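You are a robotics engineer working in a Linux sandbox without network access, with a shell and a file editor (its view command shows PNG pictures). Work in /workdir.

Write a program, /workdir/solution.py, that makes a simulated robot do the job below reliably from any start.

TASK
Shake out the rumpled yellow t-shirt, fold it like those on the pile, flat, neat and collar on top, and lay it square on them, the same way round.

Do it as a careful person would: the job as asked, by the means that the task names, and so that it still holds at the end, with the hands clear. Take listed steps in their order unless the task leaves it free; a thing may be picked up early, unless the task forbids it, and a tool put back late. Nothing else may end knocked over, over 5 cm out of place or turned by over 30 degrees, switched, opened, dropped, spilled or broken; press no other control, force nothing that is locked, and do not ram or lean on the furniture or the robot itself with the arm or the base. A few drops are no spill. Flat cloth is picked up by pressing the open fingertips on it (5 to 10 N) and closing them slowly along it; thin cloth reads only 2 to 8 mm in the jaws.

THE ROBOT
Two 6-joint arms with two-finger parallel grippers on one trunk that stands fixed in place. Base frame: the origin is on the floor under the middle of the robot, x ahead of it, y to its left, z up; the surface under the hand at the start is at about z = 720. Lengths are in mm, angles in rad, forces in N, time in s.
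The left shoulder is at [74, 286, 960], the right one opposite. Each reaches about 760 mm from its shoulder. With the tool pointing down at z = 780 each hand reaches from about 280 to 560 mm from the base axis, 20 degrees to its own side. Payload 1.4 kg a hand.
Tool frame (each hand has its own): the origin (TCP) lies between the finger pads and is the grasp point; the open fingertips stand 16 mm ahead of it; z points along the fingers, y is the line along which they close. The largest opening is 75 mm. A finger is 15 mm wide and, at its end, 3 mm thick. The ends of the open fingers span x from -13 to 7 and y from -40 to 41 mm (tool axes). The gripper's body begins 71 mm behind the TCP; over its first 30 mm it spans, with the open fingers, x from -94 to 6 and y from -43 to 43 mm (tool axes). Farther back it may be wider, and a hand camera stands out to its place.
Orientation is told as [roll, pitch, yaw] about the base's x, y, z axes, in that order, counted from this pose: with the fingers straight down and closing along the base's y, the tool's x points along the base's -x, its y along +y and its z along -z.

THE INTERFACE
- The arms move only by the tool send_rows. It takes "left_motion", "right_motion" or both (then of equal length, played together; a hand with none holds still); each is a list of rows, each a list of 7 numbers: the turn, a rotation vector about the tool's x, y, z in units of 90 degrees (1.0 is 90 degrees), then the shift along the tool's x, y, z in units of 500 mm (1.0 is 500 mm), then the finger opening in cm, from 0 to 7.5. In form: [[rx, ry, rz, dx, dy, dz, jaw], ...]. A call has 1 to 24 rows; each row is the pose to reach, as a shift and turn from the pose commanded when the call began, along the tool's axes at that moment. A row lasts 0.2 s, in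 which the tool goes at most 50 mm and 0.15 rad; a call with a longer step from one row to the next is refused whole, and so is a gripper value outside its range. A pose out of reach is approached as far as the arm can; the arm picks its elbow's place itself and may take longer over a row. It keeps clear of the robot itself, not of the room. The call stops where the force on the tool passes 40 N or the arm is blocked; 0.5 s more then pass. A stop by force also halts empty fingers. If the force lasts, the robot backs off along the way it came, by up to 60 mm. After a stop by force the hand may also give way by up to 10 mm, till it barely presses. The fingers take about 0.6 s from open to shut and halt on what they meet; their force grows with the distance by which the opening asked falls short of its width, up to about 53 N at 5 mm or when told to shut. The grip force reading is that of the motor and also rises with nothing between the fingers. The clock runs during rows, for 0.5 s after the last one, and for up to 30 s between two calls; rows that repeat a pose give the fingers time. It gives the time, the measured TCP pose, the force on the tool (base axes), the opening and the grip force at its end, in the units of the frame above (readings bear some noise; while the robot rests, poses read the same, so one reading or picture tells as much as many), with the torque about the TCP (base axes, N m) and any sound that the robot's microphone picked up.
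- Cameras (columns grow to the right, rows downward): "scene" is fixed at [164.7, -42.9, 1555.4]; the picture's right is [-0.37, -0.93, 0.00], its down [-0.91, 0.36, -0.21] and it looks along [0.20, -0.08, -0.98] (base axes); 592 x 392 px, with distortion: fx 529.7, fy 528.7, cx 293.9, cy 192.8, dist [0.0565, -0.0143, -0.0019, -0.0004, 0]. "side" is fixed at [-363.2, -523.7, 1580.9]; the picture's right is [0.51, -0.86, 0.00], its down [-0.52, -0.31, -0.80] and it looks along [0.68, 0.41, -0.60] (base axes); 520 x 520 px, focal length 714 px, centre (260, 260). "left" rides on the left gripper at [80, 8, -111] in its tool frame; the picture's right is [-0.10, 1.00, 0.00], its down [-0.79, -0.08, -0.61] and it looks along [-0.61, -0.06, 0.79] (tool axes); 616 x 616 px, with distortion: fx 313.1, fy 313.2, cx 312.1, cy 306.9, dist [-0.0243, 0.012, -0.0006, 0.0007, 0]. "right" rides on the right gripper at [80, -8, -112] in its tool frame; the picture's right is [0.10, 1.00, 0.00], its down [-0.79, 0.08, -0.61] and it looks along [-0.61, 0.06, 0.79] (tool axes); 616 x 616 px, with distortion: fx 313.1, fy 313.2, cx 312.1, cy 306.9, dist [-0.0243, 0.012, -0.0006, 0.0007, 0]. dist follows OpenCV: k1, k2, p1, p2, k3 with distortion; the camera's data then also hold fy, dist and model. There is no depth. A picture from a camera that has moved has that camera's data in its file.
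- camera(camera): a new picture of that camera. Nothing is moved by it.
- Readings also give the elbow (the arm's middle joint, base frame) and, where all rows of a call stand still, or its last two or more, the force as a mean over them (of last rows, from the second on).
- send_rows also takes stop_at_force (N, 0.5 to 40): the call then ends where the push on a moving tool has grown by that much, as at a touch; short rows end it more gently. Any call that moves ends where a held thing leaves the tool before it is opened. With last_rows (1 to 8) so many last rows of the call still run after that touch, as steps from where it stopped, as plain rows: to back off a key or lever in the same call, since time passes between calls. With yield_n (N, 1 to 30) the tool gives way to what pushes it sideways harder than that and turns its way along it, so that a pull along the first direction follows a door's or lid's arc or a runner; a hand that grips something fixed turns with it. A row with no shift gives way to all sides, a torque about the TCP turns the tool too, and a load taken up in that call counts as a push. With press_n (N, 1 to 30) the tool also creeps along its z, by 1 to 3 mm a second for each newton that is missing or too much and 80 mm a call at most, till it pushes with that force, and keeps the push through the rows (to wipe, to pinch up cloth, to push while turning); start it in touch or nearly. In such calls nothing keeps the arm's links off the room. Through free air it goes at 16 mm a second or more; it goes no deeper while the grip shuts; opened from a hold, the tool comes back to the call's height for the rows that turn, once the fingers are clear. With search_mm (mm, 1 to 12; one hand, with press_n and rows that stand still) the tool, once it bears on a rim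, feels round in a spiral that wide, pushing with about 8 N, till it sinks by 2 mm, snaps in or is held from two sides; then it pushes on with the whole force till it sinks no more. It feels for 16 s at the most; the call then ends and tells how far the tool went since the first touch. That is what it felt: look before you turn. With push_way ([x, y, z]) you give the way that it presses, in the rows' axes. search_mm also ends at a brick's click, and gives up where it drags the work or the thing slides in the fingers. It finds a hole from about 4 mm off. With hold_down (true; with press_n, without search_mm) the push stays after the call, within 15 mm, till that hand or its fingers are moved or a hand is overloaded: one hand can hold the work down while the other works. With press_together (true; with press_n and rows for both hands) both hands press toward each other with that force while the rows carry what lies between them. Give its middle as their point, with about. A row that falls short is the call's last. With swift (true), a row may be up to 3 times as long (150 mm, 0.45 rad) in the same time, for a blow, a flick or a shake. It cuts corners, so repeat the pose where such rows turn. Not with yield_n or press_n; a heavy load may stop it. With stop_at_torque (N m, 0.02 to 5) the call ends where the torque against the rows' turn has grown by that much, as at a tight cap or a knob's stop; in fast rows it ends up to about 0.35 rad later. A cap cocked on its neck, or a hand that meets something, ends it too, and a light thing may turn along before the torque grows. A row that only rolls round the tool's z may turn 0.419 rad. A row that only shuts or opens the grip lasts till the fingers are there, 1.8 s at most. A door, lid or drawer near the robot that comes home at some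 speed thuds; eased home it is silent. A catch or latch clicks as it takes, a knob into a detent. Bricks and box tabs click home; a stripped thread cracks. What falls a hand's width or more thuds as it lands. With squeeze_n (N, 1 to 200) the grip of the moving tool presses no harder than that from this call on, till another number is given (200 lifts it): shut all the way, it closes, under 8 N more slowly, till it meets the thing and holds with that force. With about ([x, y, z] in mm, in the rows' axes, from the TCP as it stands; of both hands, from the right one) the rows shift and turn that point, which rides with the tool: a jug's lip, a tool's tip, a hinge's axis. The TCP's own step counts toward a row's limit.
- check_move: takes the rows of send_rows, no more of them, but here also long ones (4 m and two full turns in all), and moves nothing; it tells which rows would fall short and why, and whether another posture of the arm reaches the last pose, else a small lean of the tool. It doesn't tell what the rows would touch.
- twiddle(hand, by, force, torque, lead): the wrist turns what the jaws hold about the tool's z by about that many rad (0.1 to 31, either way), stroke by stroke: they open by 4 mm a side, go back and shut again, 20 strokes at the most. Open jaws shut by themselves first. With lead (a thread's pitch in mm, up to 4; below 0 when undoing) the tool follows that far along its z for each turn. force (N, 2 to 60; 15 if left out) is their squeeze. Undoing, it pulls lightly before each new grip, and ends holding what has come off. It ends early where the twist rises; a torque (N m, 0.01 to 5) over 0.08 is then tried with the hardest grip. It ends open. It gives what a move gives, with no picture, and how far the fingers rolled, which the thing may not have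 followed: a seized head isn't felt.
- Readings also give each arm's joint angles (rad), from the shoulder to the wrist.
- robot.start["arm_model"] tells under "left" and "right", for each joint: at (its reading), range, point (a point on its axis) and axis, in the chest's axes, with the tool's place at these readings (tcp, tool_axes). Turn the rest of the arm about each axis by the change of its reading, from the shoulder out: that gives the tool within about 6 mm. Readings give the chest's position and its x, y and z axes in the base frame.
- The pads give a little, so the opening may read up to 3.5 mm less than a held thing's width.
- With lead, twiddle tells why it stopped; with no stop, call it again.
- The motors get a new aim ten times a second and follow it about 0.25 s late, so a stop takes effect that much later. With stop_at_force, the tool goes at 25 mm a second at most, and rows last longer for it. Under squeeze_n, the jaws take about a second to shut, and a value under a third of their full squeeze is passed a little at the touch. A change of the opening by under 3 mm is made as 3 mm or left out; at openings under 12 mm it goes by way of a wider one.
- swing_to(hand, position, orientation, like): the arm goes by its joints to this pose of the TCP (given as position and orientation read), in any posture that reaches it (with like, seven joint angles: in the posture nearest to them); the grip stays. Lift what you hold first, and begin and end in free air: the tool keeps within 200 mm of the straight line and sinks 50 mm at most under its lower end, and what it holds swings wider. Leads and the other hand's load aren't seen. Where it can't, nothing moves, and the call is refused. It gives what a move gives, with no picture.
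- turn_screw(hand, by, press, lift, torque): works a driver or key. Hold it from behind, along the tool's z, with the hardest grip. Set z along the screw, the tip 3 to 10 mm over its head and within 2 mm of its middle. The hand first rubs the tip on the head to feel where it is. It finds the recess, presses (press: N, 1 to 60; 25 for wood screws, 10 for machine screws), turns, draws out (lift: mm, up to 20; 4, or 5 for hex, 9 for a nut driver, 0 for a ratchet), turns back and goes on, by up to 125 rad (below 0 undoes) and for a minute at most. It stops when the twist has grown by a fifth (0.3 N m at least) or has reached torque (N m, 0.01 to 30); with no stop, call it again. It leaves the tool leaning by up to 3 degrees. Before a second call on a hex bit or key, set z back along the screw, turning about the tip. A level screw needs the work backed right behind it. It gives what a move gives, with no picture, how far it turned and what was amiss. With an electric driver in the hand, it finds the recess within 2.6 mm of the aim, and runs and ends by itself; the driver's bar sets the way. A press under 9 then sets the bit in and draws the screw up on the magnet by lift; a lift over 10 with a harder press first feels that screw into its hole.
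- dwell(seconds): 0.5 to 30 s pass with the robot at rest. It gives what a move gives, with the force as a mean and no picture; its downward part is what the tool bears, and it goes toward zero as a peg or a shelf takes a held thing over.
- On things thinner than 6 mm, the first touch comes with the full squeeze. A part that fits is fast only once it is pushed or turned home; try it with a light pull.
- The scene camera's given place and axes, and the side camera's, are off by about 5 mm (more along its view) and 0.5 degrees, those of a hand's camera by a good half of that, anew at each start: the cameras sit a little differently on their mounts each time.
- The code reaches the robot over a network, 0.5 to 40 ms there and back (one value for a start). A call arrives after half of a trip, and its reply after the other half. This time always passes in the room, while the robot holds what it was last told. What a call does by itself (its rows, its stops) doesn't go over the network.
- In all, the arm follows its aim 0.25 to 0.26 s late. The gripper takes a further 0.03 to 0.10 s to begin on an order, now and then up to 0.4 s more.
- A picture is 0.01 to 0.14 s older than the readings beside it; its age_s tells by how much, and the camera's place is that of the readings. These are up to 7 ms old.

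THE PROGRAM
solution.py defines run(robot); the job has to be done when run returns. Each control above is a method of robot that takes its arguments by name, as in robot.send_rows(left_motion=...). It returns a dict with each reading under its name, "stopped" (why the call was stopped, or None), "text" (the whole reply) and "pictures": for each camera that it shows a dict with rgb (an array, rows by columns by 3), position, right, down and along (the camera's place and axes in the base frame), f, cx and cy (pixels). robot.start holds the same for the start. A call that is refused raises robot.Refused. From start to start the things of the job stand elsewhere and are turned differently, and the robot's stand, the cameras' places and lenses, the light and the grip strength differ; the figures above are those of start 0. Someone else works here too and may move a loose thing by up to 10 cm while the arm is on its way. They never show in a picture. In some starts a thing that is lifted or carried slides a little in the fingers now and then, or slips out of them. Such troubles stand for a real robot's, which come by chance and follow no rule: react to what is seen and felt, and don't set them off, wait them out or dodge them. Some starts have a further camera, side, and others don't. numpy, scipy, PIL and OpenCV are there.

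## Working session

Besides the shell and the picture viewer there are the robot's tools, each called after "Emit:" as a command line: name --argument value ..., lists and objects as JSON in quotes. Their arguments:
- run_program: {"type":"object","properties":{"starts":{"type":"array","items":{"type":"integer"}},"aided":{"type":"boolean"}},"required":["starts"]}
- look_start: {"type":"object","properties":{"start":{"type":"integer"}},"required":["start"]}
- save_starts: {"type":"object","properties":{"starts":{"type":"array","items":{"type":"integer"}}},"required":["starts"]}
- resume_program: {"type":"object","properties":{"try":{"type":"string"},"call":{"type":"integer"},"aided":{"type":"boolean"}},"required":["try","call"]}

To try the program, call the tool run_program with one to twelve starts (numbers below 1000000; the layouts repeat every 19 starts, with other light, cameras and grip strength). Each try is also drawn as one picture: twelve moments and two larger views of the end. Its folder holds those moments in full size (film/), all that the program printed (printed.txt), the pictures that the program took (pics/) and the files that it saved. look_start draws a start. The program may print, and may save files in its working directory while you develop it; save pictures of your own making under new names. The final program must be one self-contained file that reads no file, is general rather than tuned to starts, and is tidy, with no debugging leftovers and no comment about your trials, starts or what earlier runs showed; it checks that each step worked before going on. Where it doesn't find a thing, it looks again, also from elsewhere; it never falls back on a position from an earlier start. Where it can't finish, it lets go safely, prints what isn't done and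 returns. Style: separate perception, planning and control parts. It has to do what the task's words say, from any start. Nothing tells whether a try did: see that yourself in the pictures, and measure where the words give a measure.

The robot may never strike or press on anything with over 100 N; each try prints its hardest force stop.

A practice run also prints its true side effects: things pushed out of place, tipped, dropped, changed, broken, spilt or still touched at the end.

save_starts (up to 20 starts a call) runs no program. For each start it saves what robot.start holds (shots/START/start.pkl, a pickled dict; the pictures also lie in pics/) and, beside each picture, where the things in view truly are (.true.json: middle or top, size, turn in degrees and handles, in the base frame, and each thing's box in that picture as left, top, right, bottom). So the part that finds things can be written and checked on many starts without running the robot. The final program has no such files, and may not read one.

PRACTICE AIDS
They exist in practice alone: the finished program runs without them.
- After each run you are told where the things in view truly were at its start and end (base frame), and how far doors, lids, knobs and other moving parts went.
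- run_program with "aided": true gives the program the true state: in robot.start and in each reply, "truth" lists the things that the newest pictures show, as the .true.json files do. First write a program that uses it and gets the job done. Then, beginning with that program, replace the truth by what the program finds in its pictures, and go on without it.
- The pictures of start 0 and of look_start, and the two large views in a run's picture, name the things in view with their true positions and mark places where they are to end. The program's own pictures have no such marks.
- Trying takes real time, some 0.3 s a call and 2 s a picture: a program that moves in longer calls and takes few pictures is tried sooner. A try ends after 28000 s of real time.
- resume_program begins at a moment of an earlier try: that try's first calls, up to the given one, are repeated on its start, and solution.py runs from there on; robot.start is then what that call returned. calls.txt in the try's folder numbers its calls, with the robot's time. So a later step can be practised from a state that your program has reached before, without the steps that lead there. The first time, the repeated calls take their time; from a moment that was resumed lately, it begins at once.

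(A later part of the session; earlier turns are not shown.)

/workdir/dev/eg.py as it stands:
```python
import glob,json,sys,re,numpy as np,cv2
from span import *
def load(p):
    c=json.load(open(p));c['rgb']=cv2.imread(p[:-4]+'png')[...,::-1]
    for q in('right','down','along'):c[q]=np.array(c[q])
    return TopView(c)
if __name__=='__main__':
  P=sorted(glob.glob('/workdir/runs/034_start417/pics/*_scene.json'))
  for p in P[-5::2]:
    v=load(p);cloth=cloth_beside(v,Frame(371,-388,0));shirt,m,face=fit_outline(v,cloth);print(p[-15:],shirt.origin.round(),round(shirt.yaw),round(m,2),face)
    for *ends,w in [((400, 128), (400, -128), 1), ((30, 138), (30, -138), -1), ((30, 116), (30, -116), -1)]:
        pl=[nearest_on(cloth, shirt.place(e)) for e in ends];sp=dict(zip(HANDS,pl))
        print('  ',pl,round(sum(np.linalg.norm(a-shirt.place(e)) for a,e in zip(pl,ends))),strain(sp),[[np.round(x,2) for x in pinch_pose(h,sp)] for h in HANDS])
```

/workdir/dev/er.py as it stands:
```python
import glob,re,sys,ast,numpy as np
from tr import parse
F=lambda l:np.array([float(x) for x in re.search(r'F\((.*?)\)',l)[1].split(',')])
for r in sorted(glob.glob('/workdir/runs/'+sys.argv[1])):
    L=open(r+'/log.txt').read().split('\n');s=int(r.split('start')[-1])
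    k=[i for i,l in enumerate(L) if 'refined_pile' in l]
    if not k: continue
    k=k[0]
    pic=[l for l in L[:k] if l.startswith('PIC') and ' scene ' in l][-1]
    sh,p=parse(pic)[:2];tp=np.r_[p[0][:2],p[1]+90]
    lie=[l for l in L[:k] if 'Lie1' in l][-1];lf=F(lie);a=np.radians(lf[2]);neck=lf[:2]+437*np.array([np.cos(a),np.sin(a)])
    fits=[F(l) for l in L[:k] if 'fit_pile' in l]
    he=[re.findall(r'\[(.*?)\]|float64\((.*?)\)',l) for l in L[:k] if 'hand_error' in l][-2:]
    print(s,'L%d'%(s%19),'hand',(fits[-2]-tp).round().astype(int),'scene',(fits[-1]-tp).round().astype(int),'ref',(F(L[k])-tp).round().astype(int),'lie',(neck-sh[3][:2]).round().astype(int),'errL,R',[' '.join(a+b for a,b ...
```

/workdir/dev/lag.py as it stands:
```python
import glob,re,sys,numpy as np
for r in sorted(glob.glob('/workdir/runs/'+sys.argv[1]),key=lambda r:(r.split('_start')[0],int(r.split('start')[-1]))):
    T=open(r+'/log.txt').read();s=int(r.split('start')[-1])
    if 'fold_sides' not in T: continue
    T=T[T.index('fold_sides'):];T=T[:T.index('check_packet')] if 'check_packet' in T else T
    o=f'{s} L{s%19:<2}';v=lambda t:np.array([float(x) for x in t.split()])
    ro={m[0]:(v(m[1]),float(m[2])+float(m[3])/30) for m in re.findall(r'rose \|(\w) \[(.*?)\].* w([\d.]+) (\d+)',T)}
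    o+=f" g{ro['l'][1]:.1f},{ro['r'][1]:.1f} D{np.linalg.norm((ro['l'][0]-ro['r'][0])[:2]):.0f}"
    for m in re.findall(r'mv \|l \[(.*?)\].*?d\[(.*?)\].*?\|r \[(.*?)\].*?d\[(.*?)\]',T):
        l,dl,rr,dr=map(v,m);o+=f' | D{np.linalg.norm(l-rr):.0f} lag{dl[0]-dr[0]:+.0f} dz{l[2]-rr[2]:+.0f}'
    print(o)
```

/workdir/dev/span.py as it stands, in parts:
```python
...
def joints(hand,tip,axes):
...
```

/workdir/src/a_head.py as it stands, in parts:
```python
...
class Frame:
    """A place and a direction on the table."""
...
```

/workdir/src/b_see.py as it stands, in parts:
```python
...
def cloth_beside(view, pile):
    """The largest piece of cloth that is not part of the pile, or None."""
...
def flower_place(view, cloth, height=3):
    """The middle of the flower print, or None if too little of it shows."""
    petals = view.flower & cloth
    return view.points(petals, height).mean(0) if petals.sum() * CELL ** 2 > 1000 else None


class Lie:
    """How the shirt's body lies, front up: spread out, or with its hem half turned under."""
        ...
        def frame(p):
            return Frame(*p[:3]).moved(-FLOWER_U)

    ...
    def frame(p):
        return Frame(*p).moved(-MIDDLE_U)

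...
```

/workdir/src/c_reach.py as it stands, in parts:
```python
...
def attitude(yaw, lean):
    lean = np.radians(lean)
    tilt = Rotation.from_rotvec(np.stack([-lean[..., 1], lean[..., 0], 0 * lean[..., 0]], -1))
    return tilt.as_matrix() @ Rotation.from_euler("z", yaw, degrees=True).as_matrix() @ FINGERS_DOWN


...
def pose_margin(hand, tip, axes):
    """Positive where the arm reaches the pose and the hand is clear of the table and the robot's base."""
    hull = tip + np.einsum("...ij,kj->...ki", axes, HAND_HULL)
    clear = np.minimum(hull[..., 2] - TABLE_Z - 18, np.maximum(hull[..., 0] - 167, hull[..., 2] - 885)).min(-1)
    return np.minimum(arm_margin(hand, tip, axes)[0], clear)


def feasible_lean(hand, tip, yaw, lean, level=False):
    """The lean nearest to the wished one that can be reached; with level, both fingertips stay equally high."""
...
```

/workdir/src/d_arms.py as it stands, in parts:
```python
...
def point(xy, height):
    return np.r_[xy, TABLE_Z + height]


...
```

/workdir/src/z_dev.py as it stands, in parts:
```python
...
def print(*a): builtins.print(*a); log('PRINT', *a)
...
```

```bash
cd /workdir/dev; python3 tr.py '035_*'; for s in 401 405 406 410 413 415; do echo == $s; grep -B4 -m1 FAILED ../runs/035_start$s/log.txt | grep -v ^PIC | cut -c1-200; done; sed -i "s/{np.round(getattr(p,'off',0)).astype(int)}//" ck.py; python3 ck.py '035_*' 10 190 unpatted,check_packet
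```

```text
400 L1  A  H yaw-1 hem -34,-23 v+13 e212 | c[-12,-3] z808 neck[102,-8] [[71,1],[73,-37],[-7,34],[57,-8]] | c[-12,-3] z804 neck[104,-8] [[72,3],[74,-37],[-4,36],[55,-6]]
401 L2  A  H yaw+1 hem -48,-18 v+18 e217 | c[-11,4] z800 neck[99,22] [[75,-13],[87,-38],[-11,28],[53,41]] | c[-11,4] z792 neck[100,23] [[75,-13],[87,-38],[-11,28],[53,41]]
403 L4  A  H yaw+0 hem -32,-56 v+19 e213 | c[-5,-3] z802 neck[110,4] [[73,-18],[54,-58],[7,23],[76,0]] | c[-5,-3] z798 neck[111,4] [[73,-17],[54,-58],[7,23],[76,0]]
405 L6  A  H yaw-1 hem -33,-40 v+11 e214 | c[-18,-13] z820 neck[83,-5] [[42,-35],[55,-44],[-12,17],[44,-5]] | c[-19,-13] z809 neck[86,-5] [[43,-36],[56,-44],[-12,17],[44,-5]]
406 L7  A  H yaw-1 hem -25,-47 v+25 e211 | c[-22,-4] z819 neck[94,5] [[38,-20],[61,-52],[-6,27],[2,8]] | c[-23,-4] z805 neck[95,5] [[38,-19],[62,-52],[-6,26],[2,8]]
408 L9  A  H yaw+0 hem -45,-54 v+36 e205 | c[-14,-9] z805 neck[106,3] [[61,-6],[55,-62],[4,13],[58,-1]] | c[-13,-10] z799 neck[107,4] [[60,-7],[55,-62],[4,13],[58,-1]]
410 L11 A  H yaw-1 hem -58,-33 v+27 e210 | c[-16,7] z818 neck[104,8] [[41,-4],[77,-34],[-7,36],[30,72]] | c[-16,8] z806 neck[105,9] [[41,-6],[77,-34],[-6,37],[29,72]]
411 L12 A  H yaw+2 hem -33,-24 v+20 e211 | c[-12,7] z799 neck[95,5] [[74,9],[76,-24],[-3,42],[73,18]] | c[-12,7] z793 neck[98,5] [[71,13],[76,-22],[-2,43],[73,19]]
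413 L14 A  H yaw-0 hem -26,-23 v+10 e215 | c[-8,6] z800 neck[106,6] [[90,10],[78,-27],[-8,43],[53,109]] | c[-9,5] z794 neck[106,5] [[86,10],[77,-26],[-10,43],[52,109]]
415 L16 A  H yaw+0 hem -64,-50 v+30 e204 | c[-6,1] z801 neck[105,-17] [[55,-18],[66,-33],[-1,54],[70,1]] | c[-6,1] z794 neck[111,-15] [[55,-18],[65,-33],[-1,54],[70,0]]
436 L18 H 
455 L18 H 
== 401
[100] t=155 rose |r [284 -118 805] y-2 l[-0 0] d[-3 7 0] F[-1 -0 -0] w59.9 0
[104] t=160 press |r [357 -121 774] y-2 l[-0 0] d[-0 7 -10] F[-0 -0 5] w59.9 0
[105] t=161 rose |r [354 -122 805] y-2 l[-0 0] d[-3 5 0] F[0 -1 -1] w59.9 0
[110] t=167 press |r [426 -122 771] y-2 l[-0 0] d[-1 7 -13] F[-0 -0 7] w59.9 0
FAILED flatten the right hand did not get to its place
== 405
[67] t=102 press |r [449 13 725] y-1 l[0 0] d[-1 2 -3] F[-2 -1 7] w49.6 1
[69] t=105 rose |r [449 15 727] y-1 l[0 0] d[-1 3 0] F[2 2 0] w4.2 58
! 71 left : row 10 (row 10: the arm would meet the other arm; short by 8.0 mm and 0.0 rad)
! 72 left : row 1 (row 1: the arm would meet the other arm; short by 10.0 mm and 0.0 rad)
FAILED fold_sides the left hand did not get to its place
== 406
[105] t=164 rose |r [366 -111 806] y-2 l[0 0] d[1 3 0] F[1 0 0] w59.7 0
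[109] t=169 press |r [438 -113 770] y-2 l[0 0] d[3 4 -14] F[0 0 3] w59.7 0
[110] t=170 rose |r [436 -113 801] y-2 l[0 0] d[2 5 0] F[-2 0 -1] w59.7 0
[115] t=176 press |r [436 -211 766] y-2 l[0 0] d[6 3 -18] F[-1 -0 6] w59.7 0
FAILED flatten the right hand did not get to its place
== 410
[111] t=168 rose |r [378 -154 798] y-8 l[0 -0] d[-2 -0 0] F[-0 0 -0] w60.0 0
[116] t=174 press |r [451 -162 773] y-8 l[0 -0] d[2 1 -11] F[-1 0 6] w59.8 0
[117] t=175 rose |r [447 -164 796] y-8 l[0 -0] d[-3 -0 0] F[-2 1 -1] w60.0 0
[122] t=182 press |r [518 -173 769] y-8 l[-2 -0] d[-0 0 -15] F[-0 1 5] w60.0 0
FAILED flatten the right hand did not get to its place
== 413
[113] t=163 rose |r [351 -168 804] y-1 l[0 0] d[-2 1 -0] F[-0 1 -1] w60.1 0
[118] t=169 press |r [426 -169 769] y-1 l[0 0] d[3 2 -15] F[-0 0 6] w59.7 0
[119] t=170 rose |r [421 -171 795] y-1 l[0 0] d[-2 0 -0] F[-0 1 -0] w60.1 0
[124] t=177 press |r [424 -267 768] y-1 l[0 0] d[2 -0 -16] F[0 -0 6] w59.7 0
FAILED flatten the right hand did not get to its place
== 415
[103] t=158 rose |r [344 -113 804] y-0 l[-0 0] d[-3 -2 -0] F[-1 0 -0] w59.7 0
[107] t=163 press |r [415 -113 773] y-0 l[-0 0] d[-2 -1 -11] F[1 -1 3] w59.7 0
[108] t=164 rose |r [413 -115 803] y-0 l[-0 0] d[-4 -3 -0] F[0 1 0] w59.7 0
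[113] t=170 press |r [486 -113 771] y-0 l[-0 0] d[-2 -1 -13] F[2 0 6] w59.7 0
FAILED flatten the right hand did not get to its place
```

View /workdir/m1.png

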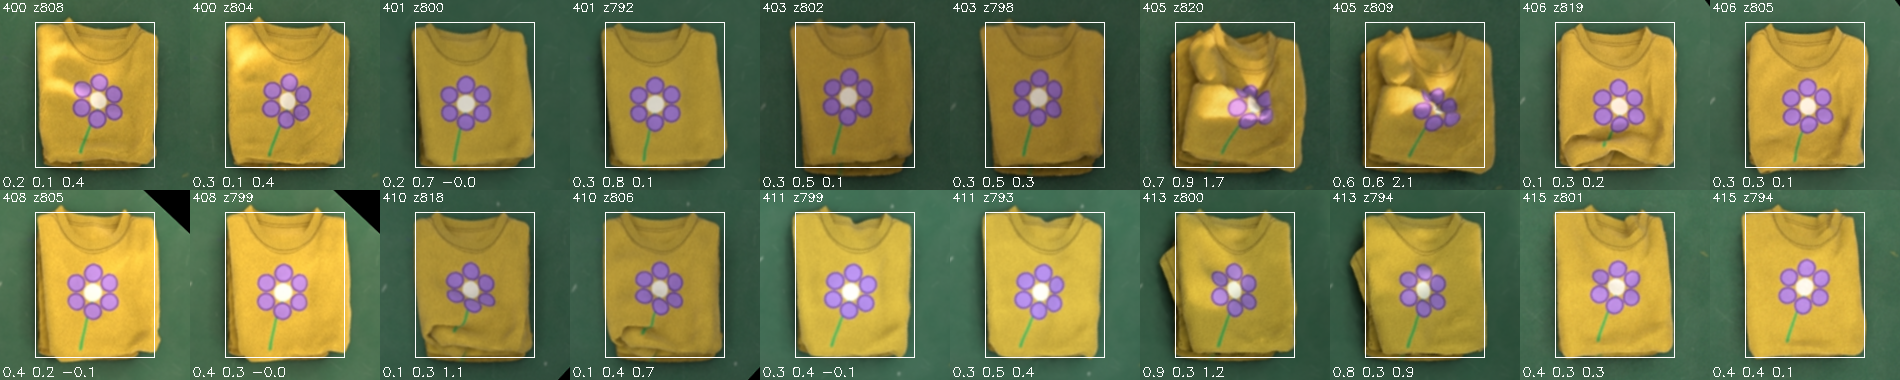

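```bash
cd /workdir/dev; python3 hs.py 035_start436,035_start455 190 10; grep -v ^PIC ../runs/035_start405/log.txt | sed -n '/fold_sides/,/flatten/p' | cut -c1-170 | head -40; for s in 436 455; do grep "read_lie\|fit_outline" ../runs/035_start$s/log.txt | grep -v "lie None" | cut -c1-70 | tr '\n' ' '; echo; done
```

```text
> 55 fold_sides Lie1 F(42,108,-0.7) e214 m0.008 fl[307 -7] real 421
= hand_error (array([-9., 12]), np.float64(0.5), array([-6 , 5.8]))
= hand_error (array([6., 16]), np.float64(-3.2), array([0.3, -0 ]))
= has_moved False
= fit_pile F(394,-163,-3.3) m0.085 s0.97
= refined_pile F(394,-163,-3.3)
[67] t=102 press |r [449 13 725] y-1 l[0 0] d[-1 2 -3] F[-2 -1 7] w49.6 1
[69] t=105 rose |r [449 15 727] y-1 l[0 0] d[-1 3 0] F[2 2 0] w4.2 58
! 71 left : row 10 (row 10: the arm would meet the other arm; short by 8.0 mm and 0.0 rad)
! 72 left : row 1 (row 1: the arm would meet the other arm; short by 10.0 mm and 0.0 rad)
FAILED fold_sides the left hand did not get to its place
PRINT Trouble: the left hand did not get to its place
> 80 see_shirt real 591
= read_lie Lie1 F(45,109,-2.8) e214 m0.026 fl[310 -9]
> 81 fold_sides Lie1 F(45,109,-2.8) e214 m0.026 fl[310 -9] real 592
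= hand_error (array([-8., 0]), np.float64(0.8), array([-5.8, 5.7]))
= hand_error (array([5., 11]), np.float64(-2.5), array([0.3, -1.1]))
= has_moved False
= fit_pile F(393,-165,-3.4) m0.084 s0.97
= refined_pile F(393,-165,-3.4)
[92] t=134 press |r [449 -0 725] y-3 l[-0 0] d[-0 2 -3] F[-1 -2 4] w49.9 0
[94] t=137 rose |r [448 1 731] y-3 l[-0 0] d[-2 4 -0] F[1 -0 -0] w5.1 58
[98] t=144 press |l [302 1 728] y-3 l[0 0] d[-0 -1 -0] F[1 2 6] w51.8 0
[100] t=147 rose |l [300 -0 734] y-3 l[0 0] d[-2 -2 -0] F[-0 2 -1] w6.1 46
[101] t=151 mv |l [332 -223 1018] y-5 l[-24 40] d[18 -2 -1] F[1 2 -2] w5.8 45 |r [453 -264 1025] y-5 l[-14 -32] d[-19 13 6] F[-5 3 -1] w4.8 58
[105] t=155 mv |l [345 -16 921] y-5 l[-6 4] d[10 -10 -1] F[4 -3 1] w5.8 44 |r [481 -58 925] y-5 l[0 -32] d[-12 3 3] F[-6 -0 -2] w4.8 58
[108] t=159 mv |l [327 -218 795] y-5 l[-12 26] d[13 6 7] F[1 2 -1] w5.8 44 |r [467 -213 798] y-5 l[4 -16] d[-12 3 10] F[-5 -0 0] w4.8 58
> 115 flatten real 1086
= fit_outline F(513,25,-175.3) m0.19 face1 = fit_outline F(520,-3,179.0) m0.20 face1 
```

View /workdir/m1.png

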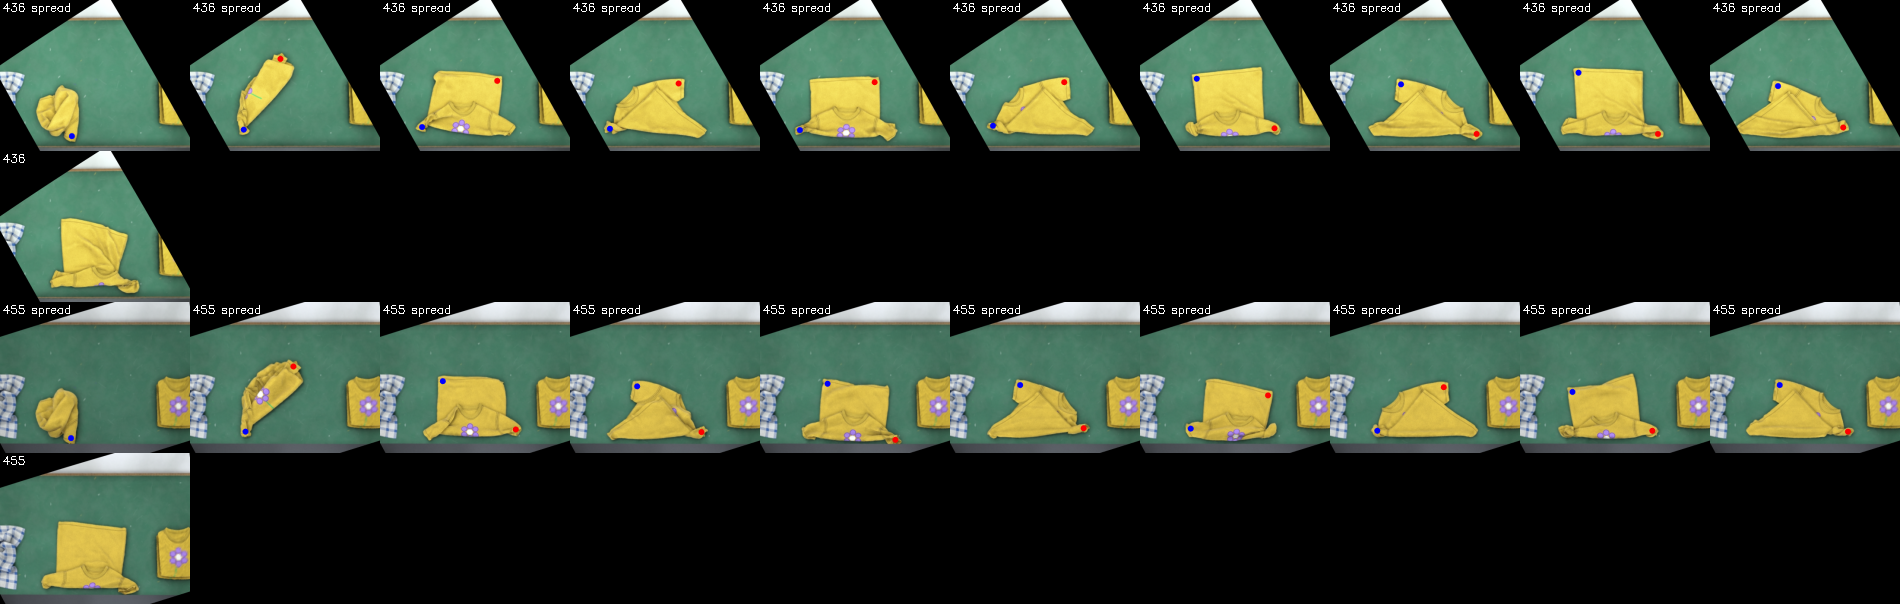

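```bash
cd /workdir/dev; python3 lag.py '03[45]_*' | cut -c1-110; python3 er.py '035_*'; python3 - <<'E'
from eg import *
P=sorted(glob.glob('/workdir/runs/034_start398/pics/*_scene.json'))
for p in P[-3::2]+P[-1:]:
    v=load(p);cloth=cloth_beside(v,Frame(371,-388,0));l=Lie(v,cloth,flower_place(v,cloth,8),False);print(p[-15:],l.frame.origin.round(),l.frame.yaw,l.misfit,l.flower)
E
cat s2.sh; bash s2.sh 035 6
```

```text
380 L0  g7.1,6.8 D149 | D146 lag+20 dz+3 | D151 lag+14 dz+0 | D153 lag+11 dz+1
383 L3  g7.4,6.3 D144 | D137 lag+23 dz-5 | D141 lag+19 dz+0 | D144 lag+16 dz+0
385 L5  g6.9,6.9 D141 | D146 lag+15 dz-3 | D145 lag+14 dz-5 | D149 lag+10 dz-5
386 L6  g7.2,4.0 D147 | D133 lag+30 dz-2 | D146 lag+16 dz-1 | D139 lag+21 dz-2
388 L8  g6.7,7.3 D142 | D138 lag+20 dz+4 | D139 lag+19 dz-1 | D146 lag+13 dz+8
390 L10 g6.6,5.8 D146 | D150 lag+14 dz+11 | D144 lag+18 dz+2 | D154 lag+9 dz+14
393 L13 g7.3,6.9 D144 | D140 lag+21 dz+3 | D147 lag+14 dz+0 | D147 lag+15 dz+1
395 L15 g6.1,6.3 D143 | D156 lag+9 dz+3 | D151 lag+12 dz-1 | D155 lag+8 dz+0
397 L17 g7.4,6.7 D143 | D138 lag+23 dz+3 | D140 lag+19 dz+0 | D146 lag+14 dz+0
400 L1  g7.3,60.3 D221 | D134 lag+25 dz-4 | D140 lag+20 dz-4 | D143 lag+15 dz-4
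401 L2  g7.3,59.9 D113 | D149 lag+17 dz+7 | D147 lag+16 dz-2 | D148 lag+13 dz+4
403 L4  g7.3,59.5 D236 | D143 lag+19 dz-1 | D148 lag+14 dz+0 | D149 lag+11 dz+2
405 L6  g7.6,59.8 D225 | D128 lag+37 dz-7 | D142 lag+22 dz-4 | D140 lag+25 dz-3
406 L7  g7.8,59.7 D182 | D125 lag+33 dz+1 | D139 lag+22 dz-1 | D137 lag+21 dz+3
408 L9  g7.3,60.4 D229 | D136 lag+21 dz+1 | D140 lag+18 dz-4 | D145 lag+10 dz-2
410 L11 g6.8,60.0 D162 | D135 lag+27 dz+7 | D141 lag+20 dz+6 | D143 lag+18 dz+4
411 L12 g6.8,60.0 D212 | D142 lag+24 dz+1 | D146 lag+18 dz-4 | D152 lag+10 dz+1
413 L14 g6.6,60.1 D171 | D145 lag+22 dz-6 | D148 lag+17 dz-3 | D147 lag+16 dz-3
415 L16 g8.4,59.7 D140 | D134 lag+20 dz-3 | D139 lag+15 dz-7 | D139 lag+13 dz-2
400 L1 hand [-12   9   5] scene [-13   3   1] ref [-13   3   1] lie [-4 10] errL,R ['-11. 13 1.3 -0.2 1.1', '-7. 13 -4.5 -2.7 1.6']
401 L2 hand [ 4 -1  2] scene [-13   6   1] ref [-13   6   1] lie [-9  9] errL,R ['-3. 10 -1.0 1.4 1.3', '-21. 1 -1.2 -0.3 3.9']
403 L4 hand [-4  6  1] scene [-5  4  0] ref [-5  4  0] lie [-1  9] errL,R ['1. 22 -2.5 -0.5 -2 ', '1. 15 -0.9 -0.4 1.3']
405 L6 hand [-22   8   4] scene [-3  5  2] ref [-3  5  2] lie [ 1 13] errL,R ['-9. 12 0.5 -6  5.8', '6. 16 -3.2 0.3 -0 ']
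406 L7 hand [-14  10   3] scene [-8 -3  0] ref [-8 -3  0] lie [-3 10] errL,R ['-16. -2 1.9 -2.8 2.3', '0. 15 -1.4 -2.4 -0.3']
408 L9 hand [-4  8  2] scene [-6 -4  1] ref [-6 -4  1] lie [-1 11] errL,R ['0. 6 0.7 -2.5 -0.5', '5. 14 -2.3 -0.3 4.2']
410 L11 hand [-27  10   8] scene [2 3 0] ref [2 3 0] lie [ 7 13] errL,R ['4. 6 4.9 -1.4 1.3', '-3. 13 -7.6 -1.4 0.8']
411 L12 hand [10  3 -4] scene [-6  2  2] ref [-6  2  2] lie [ 4 13] errL,R ['-5. 12 -1.9 -0.6 -0.5', '-3. 12 3.7 -3.1 3.2']
413 L14 hand [7 0 1] scene [-10 -13   1] ref [-10 -13   1] lie [ -5 -12] errL,R ['-3. -12 -3.6 -2.2 0.4', '-7. -19 -0.4 0.8 4.3']
415 L16 hand [10 -2  0] scene [ 5 -1 -1] ref [ 5 -1 -1] lie [ 7 18] errL,R ['-2. 6 -0.4 -3.5 -2 ', '-0. -0 0.3 -0.9 2.6']
/128_scene.json [187. -14.] 3.445129198179984 0.16979842842500853 [ 3.01588743e+02 -1.91931539e-01]
/159_scene.json [252.   3.] -0.1903916400417529 0.05775999091734787 [306.00412522  -0.58542202]
/159_scene.json [252.   3.] -0.1903916400417529 0.05775999091734787 [306.00412522  -0.58542202]
cd /workdir/runs; for r in $1_*; do echo "== $r L$(( ${r#*start} % 19 ))"; grep -e "= hand_error" -e "= packet" -e "fold_sides Lie" $r/log.txt | head -${2:-7} | sed "s/  = hand_error//; s/np.float64//g; s/array//g; s/[(')]//g; s/> [0-9]* fold_sides//; s/real.*//; s/= hand_error//" | tr '\n' ';' | tr -s ' '; echo; done
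== 035_start400 L1
 [-11., 2], -3.6, [-2.6, 0.4]; [-8., 5], 1.9, [0.9, 0.1]; Lie1 F40,111,-0.5 e211 m0.011 fl[307 -7] ; [-11., 13], 1.3, [-0.2, 1.1]; [-7., 13], -4.5, [-2.7, 1.6];= packet {overha: 0.3, lies o: 0.06, bulges: 0.45};
== 035_start401 L2
 [-12., -6], -0.4, [2.3, 1.5]; [-11., -2], -0.5, [0.1, -0.6]; Lie1 F41,72,1.2 e218 m0.011 fl[309 -3] ; [-3., 10], -1.0, [1.4, 1.3]; [-21., 1], -1.2, [-0.3, 3.9];= packet {overha: 0.25, lies o: 0.75, bulges: 0.05};
== 035_start403 L4
 [-4., 7], -0.3, [-1.8, -1.2]; [3., 8], -2.2, [1.1, -2.3]; Lie1 F40,95,0.6 e212 m0.011 fl[308 -6] ; [1., 22], -2.5, [-0.5, -2 ]; [1., 15], -0.9, [-0.4, 1.3];= packet {overha: 0.3, lies o: 0.46, bulges: 0.27};
== 035_start405 L6
 [-5., 5], -3.0, [-1.6, -1.5]; [-4., -6], 2.0, [-4.8, 1.9]; Lie1 F42,108,-0.7 e214 m0.008 fl[307 -7] ; [-9., 12], 0.5, [-6 , 5.8]; [6., 16], -3.2, [0.3, -0 ]; Lie1 F45,109,-2.8 e214 m0.026 fl[310 -9] ;
== 035_start406 L7
 [-9., -5], -1.4, [-4.9, -2.2]; [-7., 3], 2.3, [-2.1, 1.6]; Lie1 F43,109,-0.1 e213 m0.005 fl[305 -7] ; [-16., -2], 1.9, [-2.8, 2.3]; [0., 15], -1.4, [-2.4, -0.3];= packet {overha: 0.33, lies o: 0.26, bulges: 0.08};
== 035_start408 L9
 [-3., -2], -0.7, [-1.7, 0.1]; [1., -4], 1.3, [-2 , -1.9]; Lie1 F42,93,1.8 e206 m0.014 fl[305 -7] ; [0., 6], 0.7, [-2.5, -0.5]; [5., 14], -2.3, [-0.3, 4.2];= packet {overha: 0.44, lies o: 0.26, bulges: -0.02};
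== 035_start410 L11
 [-4., -3], -6.9, [-0.7, -0 ]; [1., 6], 5.4, [1.9, -0.6]; Lie1 F90,60,-0.6 e211 m0.014 fl[308 -7] ; [4., 6], 4.9, [-1.4, 1.3]; [-3., 13], -7.6, [-1.4, 0.8];= packet {overha: 0.14, lies o: 0.36, bulges: 0.73};
== 035_start411 L12
 [3., 3], 4.7, [-2 , 0.5]; [2., 5], -1.4, [1.6, -0.2]; Lie1 F42,84,2.3 e211 m0.008 fl[307 -4] ; [-5., 12], -1.9, [-0.6, -0.5]; [-3., 12], 3.7, [-3.1, 3.2];= packet {overha: 0.26, lies o: 0.49, bulges: 0.41};
== 035_start413 L14
 [-6., -23], -0.3, [1.8, 2.4]; [-6., -20], -2.7, [-1.3, -0.8]; Lie1 F43,58,-0.1 e214 m0.003 fl[309 -2] ; [-3., -12], -3.6, [-2.2, 0.4]; [-7., -19], -0.4, [0.8, 4.3];= packet {overha: 0.83, lies o: 0.33, bulges: 0.94};
== 035_start415 L16
 [7., -7], 0.3, [-0.5, 1.7]; [8., 0], -0.8, [3 , -2.7]; Lie1 F90,102,0.6 e204 m0.013 fl[308 -8] ; [-2., 6], -0.4, [-3.5, -2 ]; [-0., -0], 0.3, [-0.9, 2.6];= packet {overha: 0.37, lies o: 0.35, bulges: 0.15};
== 035_start436 L18
 [-8., -7], 0.2, [1.7, -1.3]; [-1., -2], 1.3, [3.4, 4.4]; None; [-8., -9], 0.9, [0.4, 1.9]; [14., -12], 3.5, [1.8, 3 ]; [-8., -10], 1.1, [0.8, 1.5];
== 035_start455 L18
 [4., 3], -0.0, [2 , 0.5]; [7., -4], -0.2, [3.6, -0.1]; [1., -7], 3.2, [-0 , 4.5]; [4., -12], 4.1, [2.4, -0.9]; [17., -11], 0.8, [7.9, -2 ]; [4., -13], 4.8, [1.3, -1.4];
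```

View /workdir/m1.png

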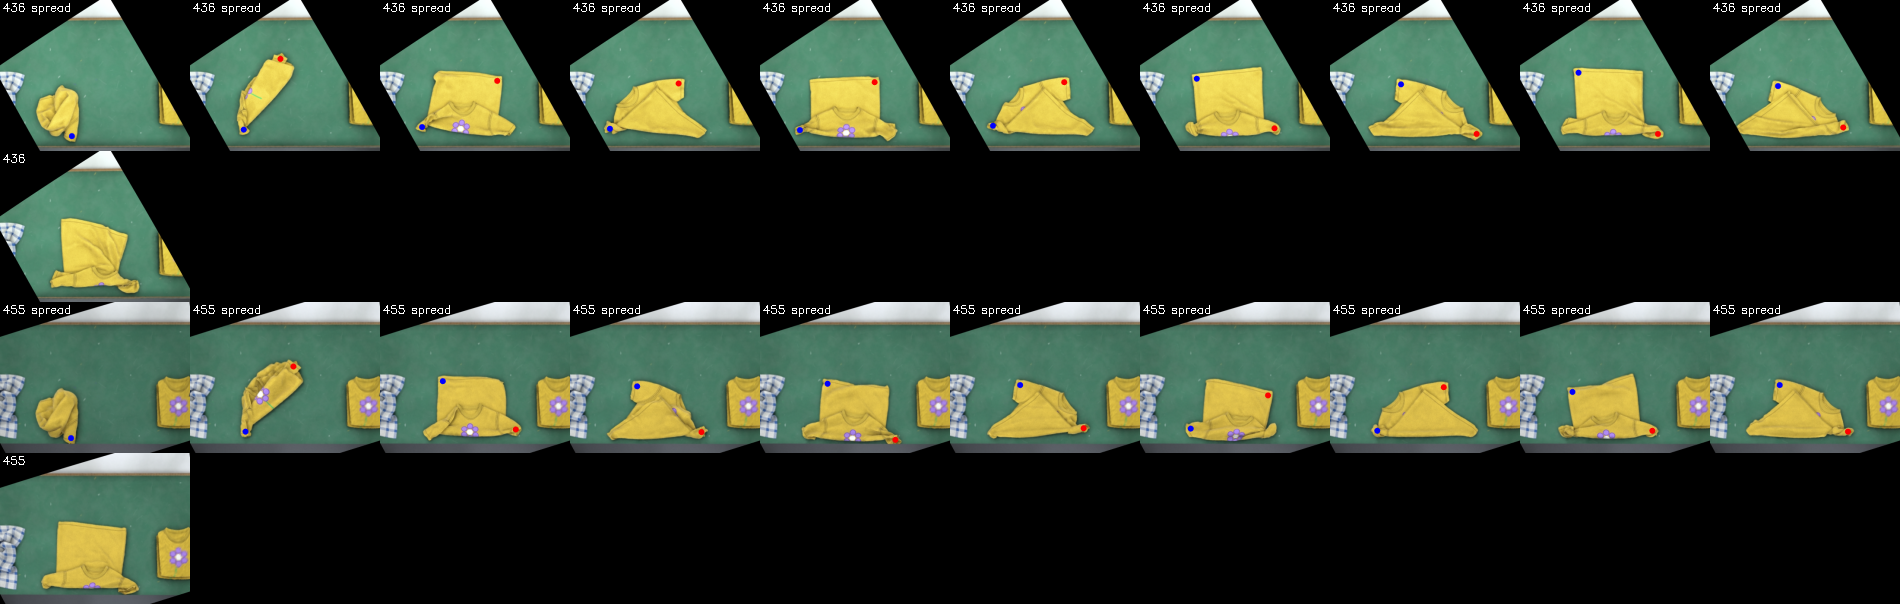

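```bash
cd /workdir/dev; python3 - <<'E'
from span import *
np.set_printoptions(suppress=True,precision=2)
for x in (300,330):
  for z in (299,320):
    for y in (-229,-250,-270,-290,-310):
        t=point((x,y),z);l=feasible_lean('left',t,0,(-4,4));Q=attitude(0,l)
        print(x,z,y,l,round(float(pose_margin('left',t,Q))),joints('left',t,Q)[[0,3,4,5,6]])
E
grep -h "mv |l" ../runs/035_start413/log.txt | cut -c1-150; python3 st.py '035_*' 4 450 H 2>&1 | tail -2; cat st.py | head -20
```

```text
300 299 -229 [-18.  32.] 0 [505.78   0.4    1.06   0.01  -1.08]
300 299 -250 [-18.  36.] 1 [505.27   0.41   0.97  -0.01  -1.09]
300 299 -270 [-22.  38.] 1 [504.84   0.42   0.89   0.05  -1.1 ]
300 299 -290 [-22.  42.] 2 [504.5    0.43   0.8    0.03  -1.12]
300 299 -310 [-26.  44.] 1 [505.47   0.41   0.72   0.1   -1.12]
300 320 -229 [-20.  34.] 0 [505.58   0.41   1.05   0.03  -1.08]
300 320 -250 [-20.  38.] 1 [504.75   0.42   0.96   0.01  -1.09]
300 320 -270 [-24.  40.] 2 [504.07   0.43   0.87   0.07  -1.1 ]
300 320 -290 [-24.  44.] 2 [503.51   0.44   0.77   0.05  -1.11]
300 320 -310 [-24.  48.] 2 [503.62   0.44   0.68   0.03  -1.13]
330 299 -229 [-24.  32.] 1 [505.2    0.41   1.     0.09  -1.03]
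330 299 -250 [-20.  38.] 0 [505.67   0.4    0.92  -0.03  -1.05]
330 299 -270 [-24.  40.] 1 [504.56   0.43   0.82   0.03  -1.06]
330 299 -290 [-24.  44.] 1 [504.59   0.43   0.73   0.01  -1.08]
330 299 -310 [-24.  48.] 1 [505.31   0.41   0.65  -0.01  -1.1 ]
330 320 -229 [-22.  36.] 1 [505.36   0.41   0.98   0.01  -1.03]
330 320 -250 [-22.  40.] 1 [504.75   0.42   0.89  -0.01  -1.05]
330 320 -270 [-22.  44.] 2 [503.86   0.44   0.8   -0.04  -1.07]
330 320 -290 [-26.  46.] 3 [503.28   0.45   0.7    0.03  -1.08]
330 320 -310 [-26.  50.] 2 [503.89   0.44   0.62   0.    -1.09]
[25] t=40 mv |l [637 202 991] y-90 l[-34 4] d[-3 -3 1] F[-5 0 -2] w3.1 52 |r [634 -85 991] y90 l[-36 -20] d[-6 0 1] F[-5 -1 -2] w3.5 52
[26] t=45 mv |l [275 200 737] y-90 l[-0 0] d[3 -5 -1] F[2 -1 -1] w3.1 52 |r [274 -80 738] y90 l[-0 0] d[2 5 0] F[2 1 -0] w3.1 52
[84] t=128 mv |l [309 -225 1010] y-3 l[-16 32] d[11 1 -9] F[5 -5 2] w5.1 52 |r [447 -268 1016] y-3 l[-12 -32] d[-11 5 -3] F[-3 1 -1] w5.1 52
[88] t=132 mv |l [316 -70 921] y-3 l[-4 4] d[9 -8 -1] F[2 -3 2] w5.1 52 |r [458 -110 924] y-3 l[0 -32] d[-8 -0 2] F[-4 0 -1] w5.1 52
[91] t=135 mv |l [308 -278 790] y-3 l[-12 26] d[11 2 2] F[-1 5 1] w5.1 52 |r [454 -264 793] y-3 l[4 -16] d[-5 1 5] F[1 -1 1] w5.1 52
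import glob,re,sys
from cam import *
from mont import mont
# st.py run cols w what... ; H halved lie, R after right fold, P packet, N every see_shirt, E end
ims=[];w=int(sys.argv[3])
for r in sorted(glob.glob('/workdir/runs/'+sys.argv[1]),key=lambda r:(r.split('_start')[0],int(r.split('start')[-1]))):
    L=open(r+'/log.txt').read().split('\n');ii=[i for i,l in enumerate(L) if l.startswith('PIC') and ' scene ' in l]
    fs=sorted(glob.glob(r+'/pics/*scene.png'));fs=fs[len(fs)-len(ii):];name=r.split('start')[-1]
    for what in sys.argv[4:]:
        got=[]
        for i,f in zip(ii,fs):
            nx=' '.join(L[i+1:i+2]);im=None
            pl=[l for l in L[:i] if 'fit_pile' in l]
            c=[float(x) for x in re.search(r'F\((.*?)\)',pl[-1])[1].split(',')] if pl else None
            if what in 'HG' and ('Lie1' in nx or 'lie None' in nx) or what=='N' and 'see_shirt' in L[i] or what=='X' and 'lie None' in nx:
                Y=(-330,350) if what!='H' else (-230,350)
                im=top(load(f),z=728,y=Y,x=(150,730) if what in 'NX' else (230,600),mm=(Y[1]-Y[0])/w,grid=False)
            if what=='P' and 'packet' in nx or what=='R' and 'on pile' in nx:
                Y=(c[1]-150,c[1]+150) if what=='P' else (c[1]-150,c[1]+320);k=w/(Y[1]-Y[0])
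                im=top(load(f),z=780,y=Y,x=(int(c[0])-150,int(c[0])+150),mm=1/k,grid=False);a=np.radians(c[2])
```

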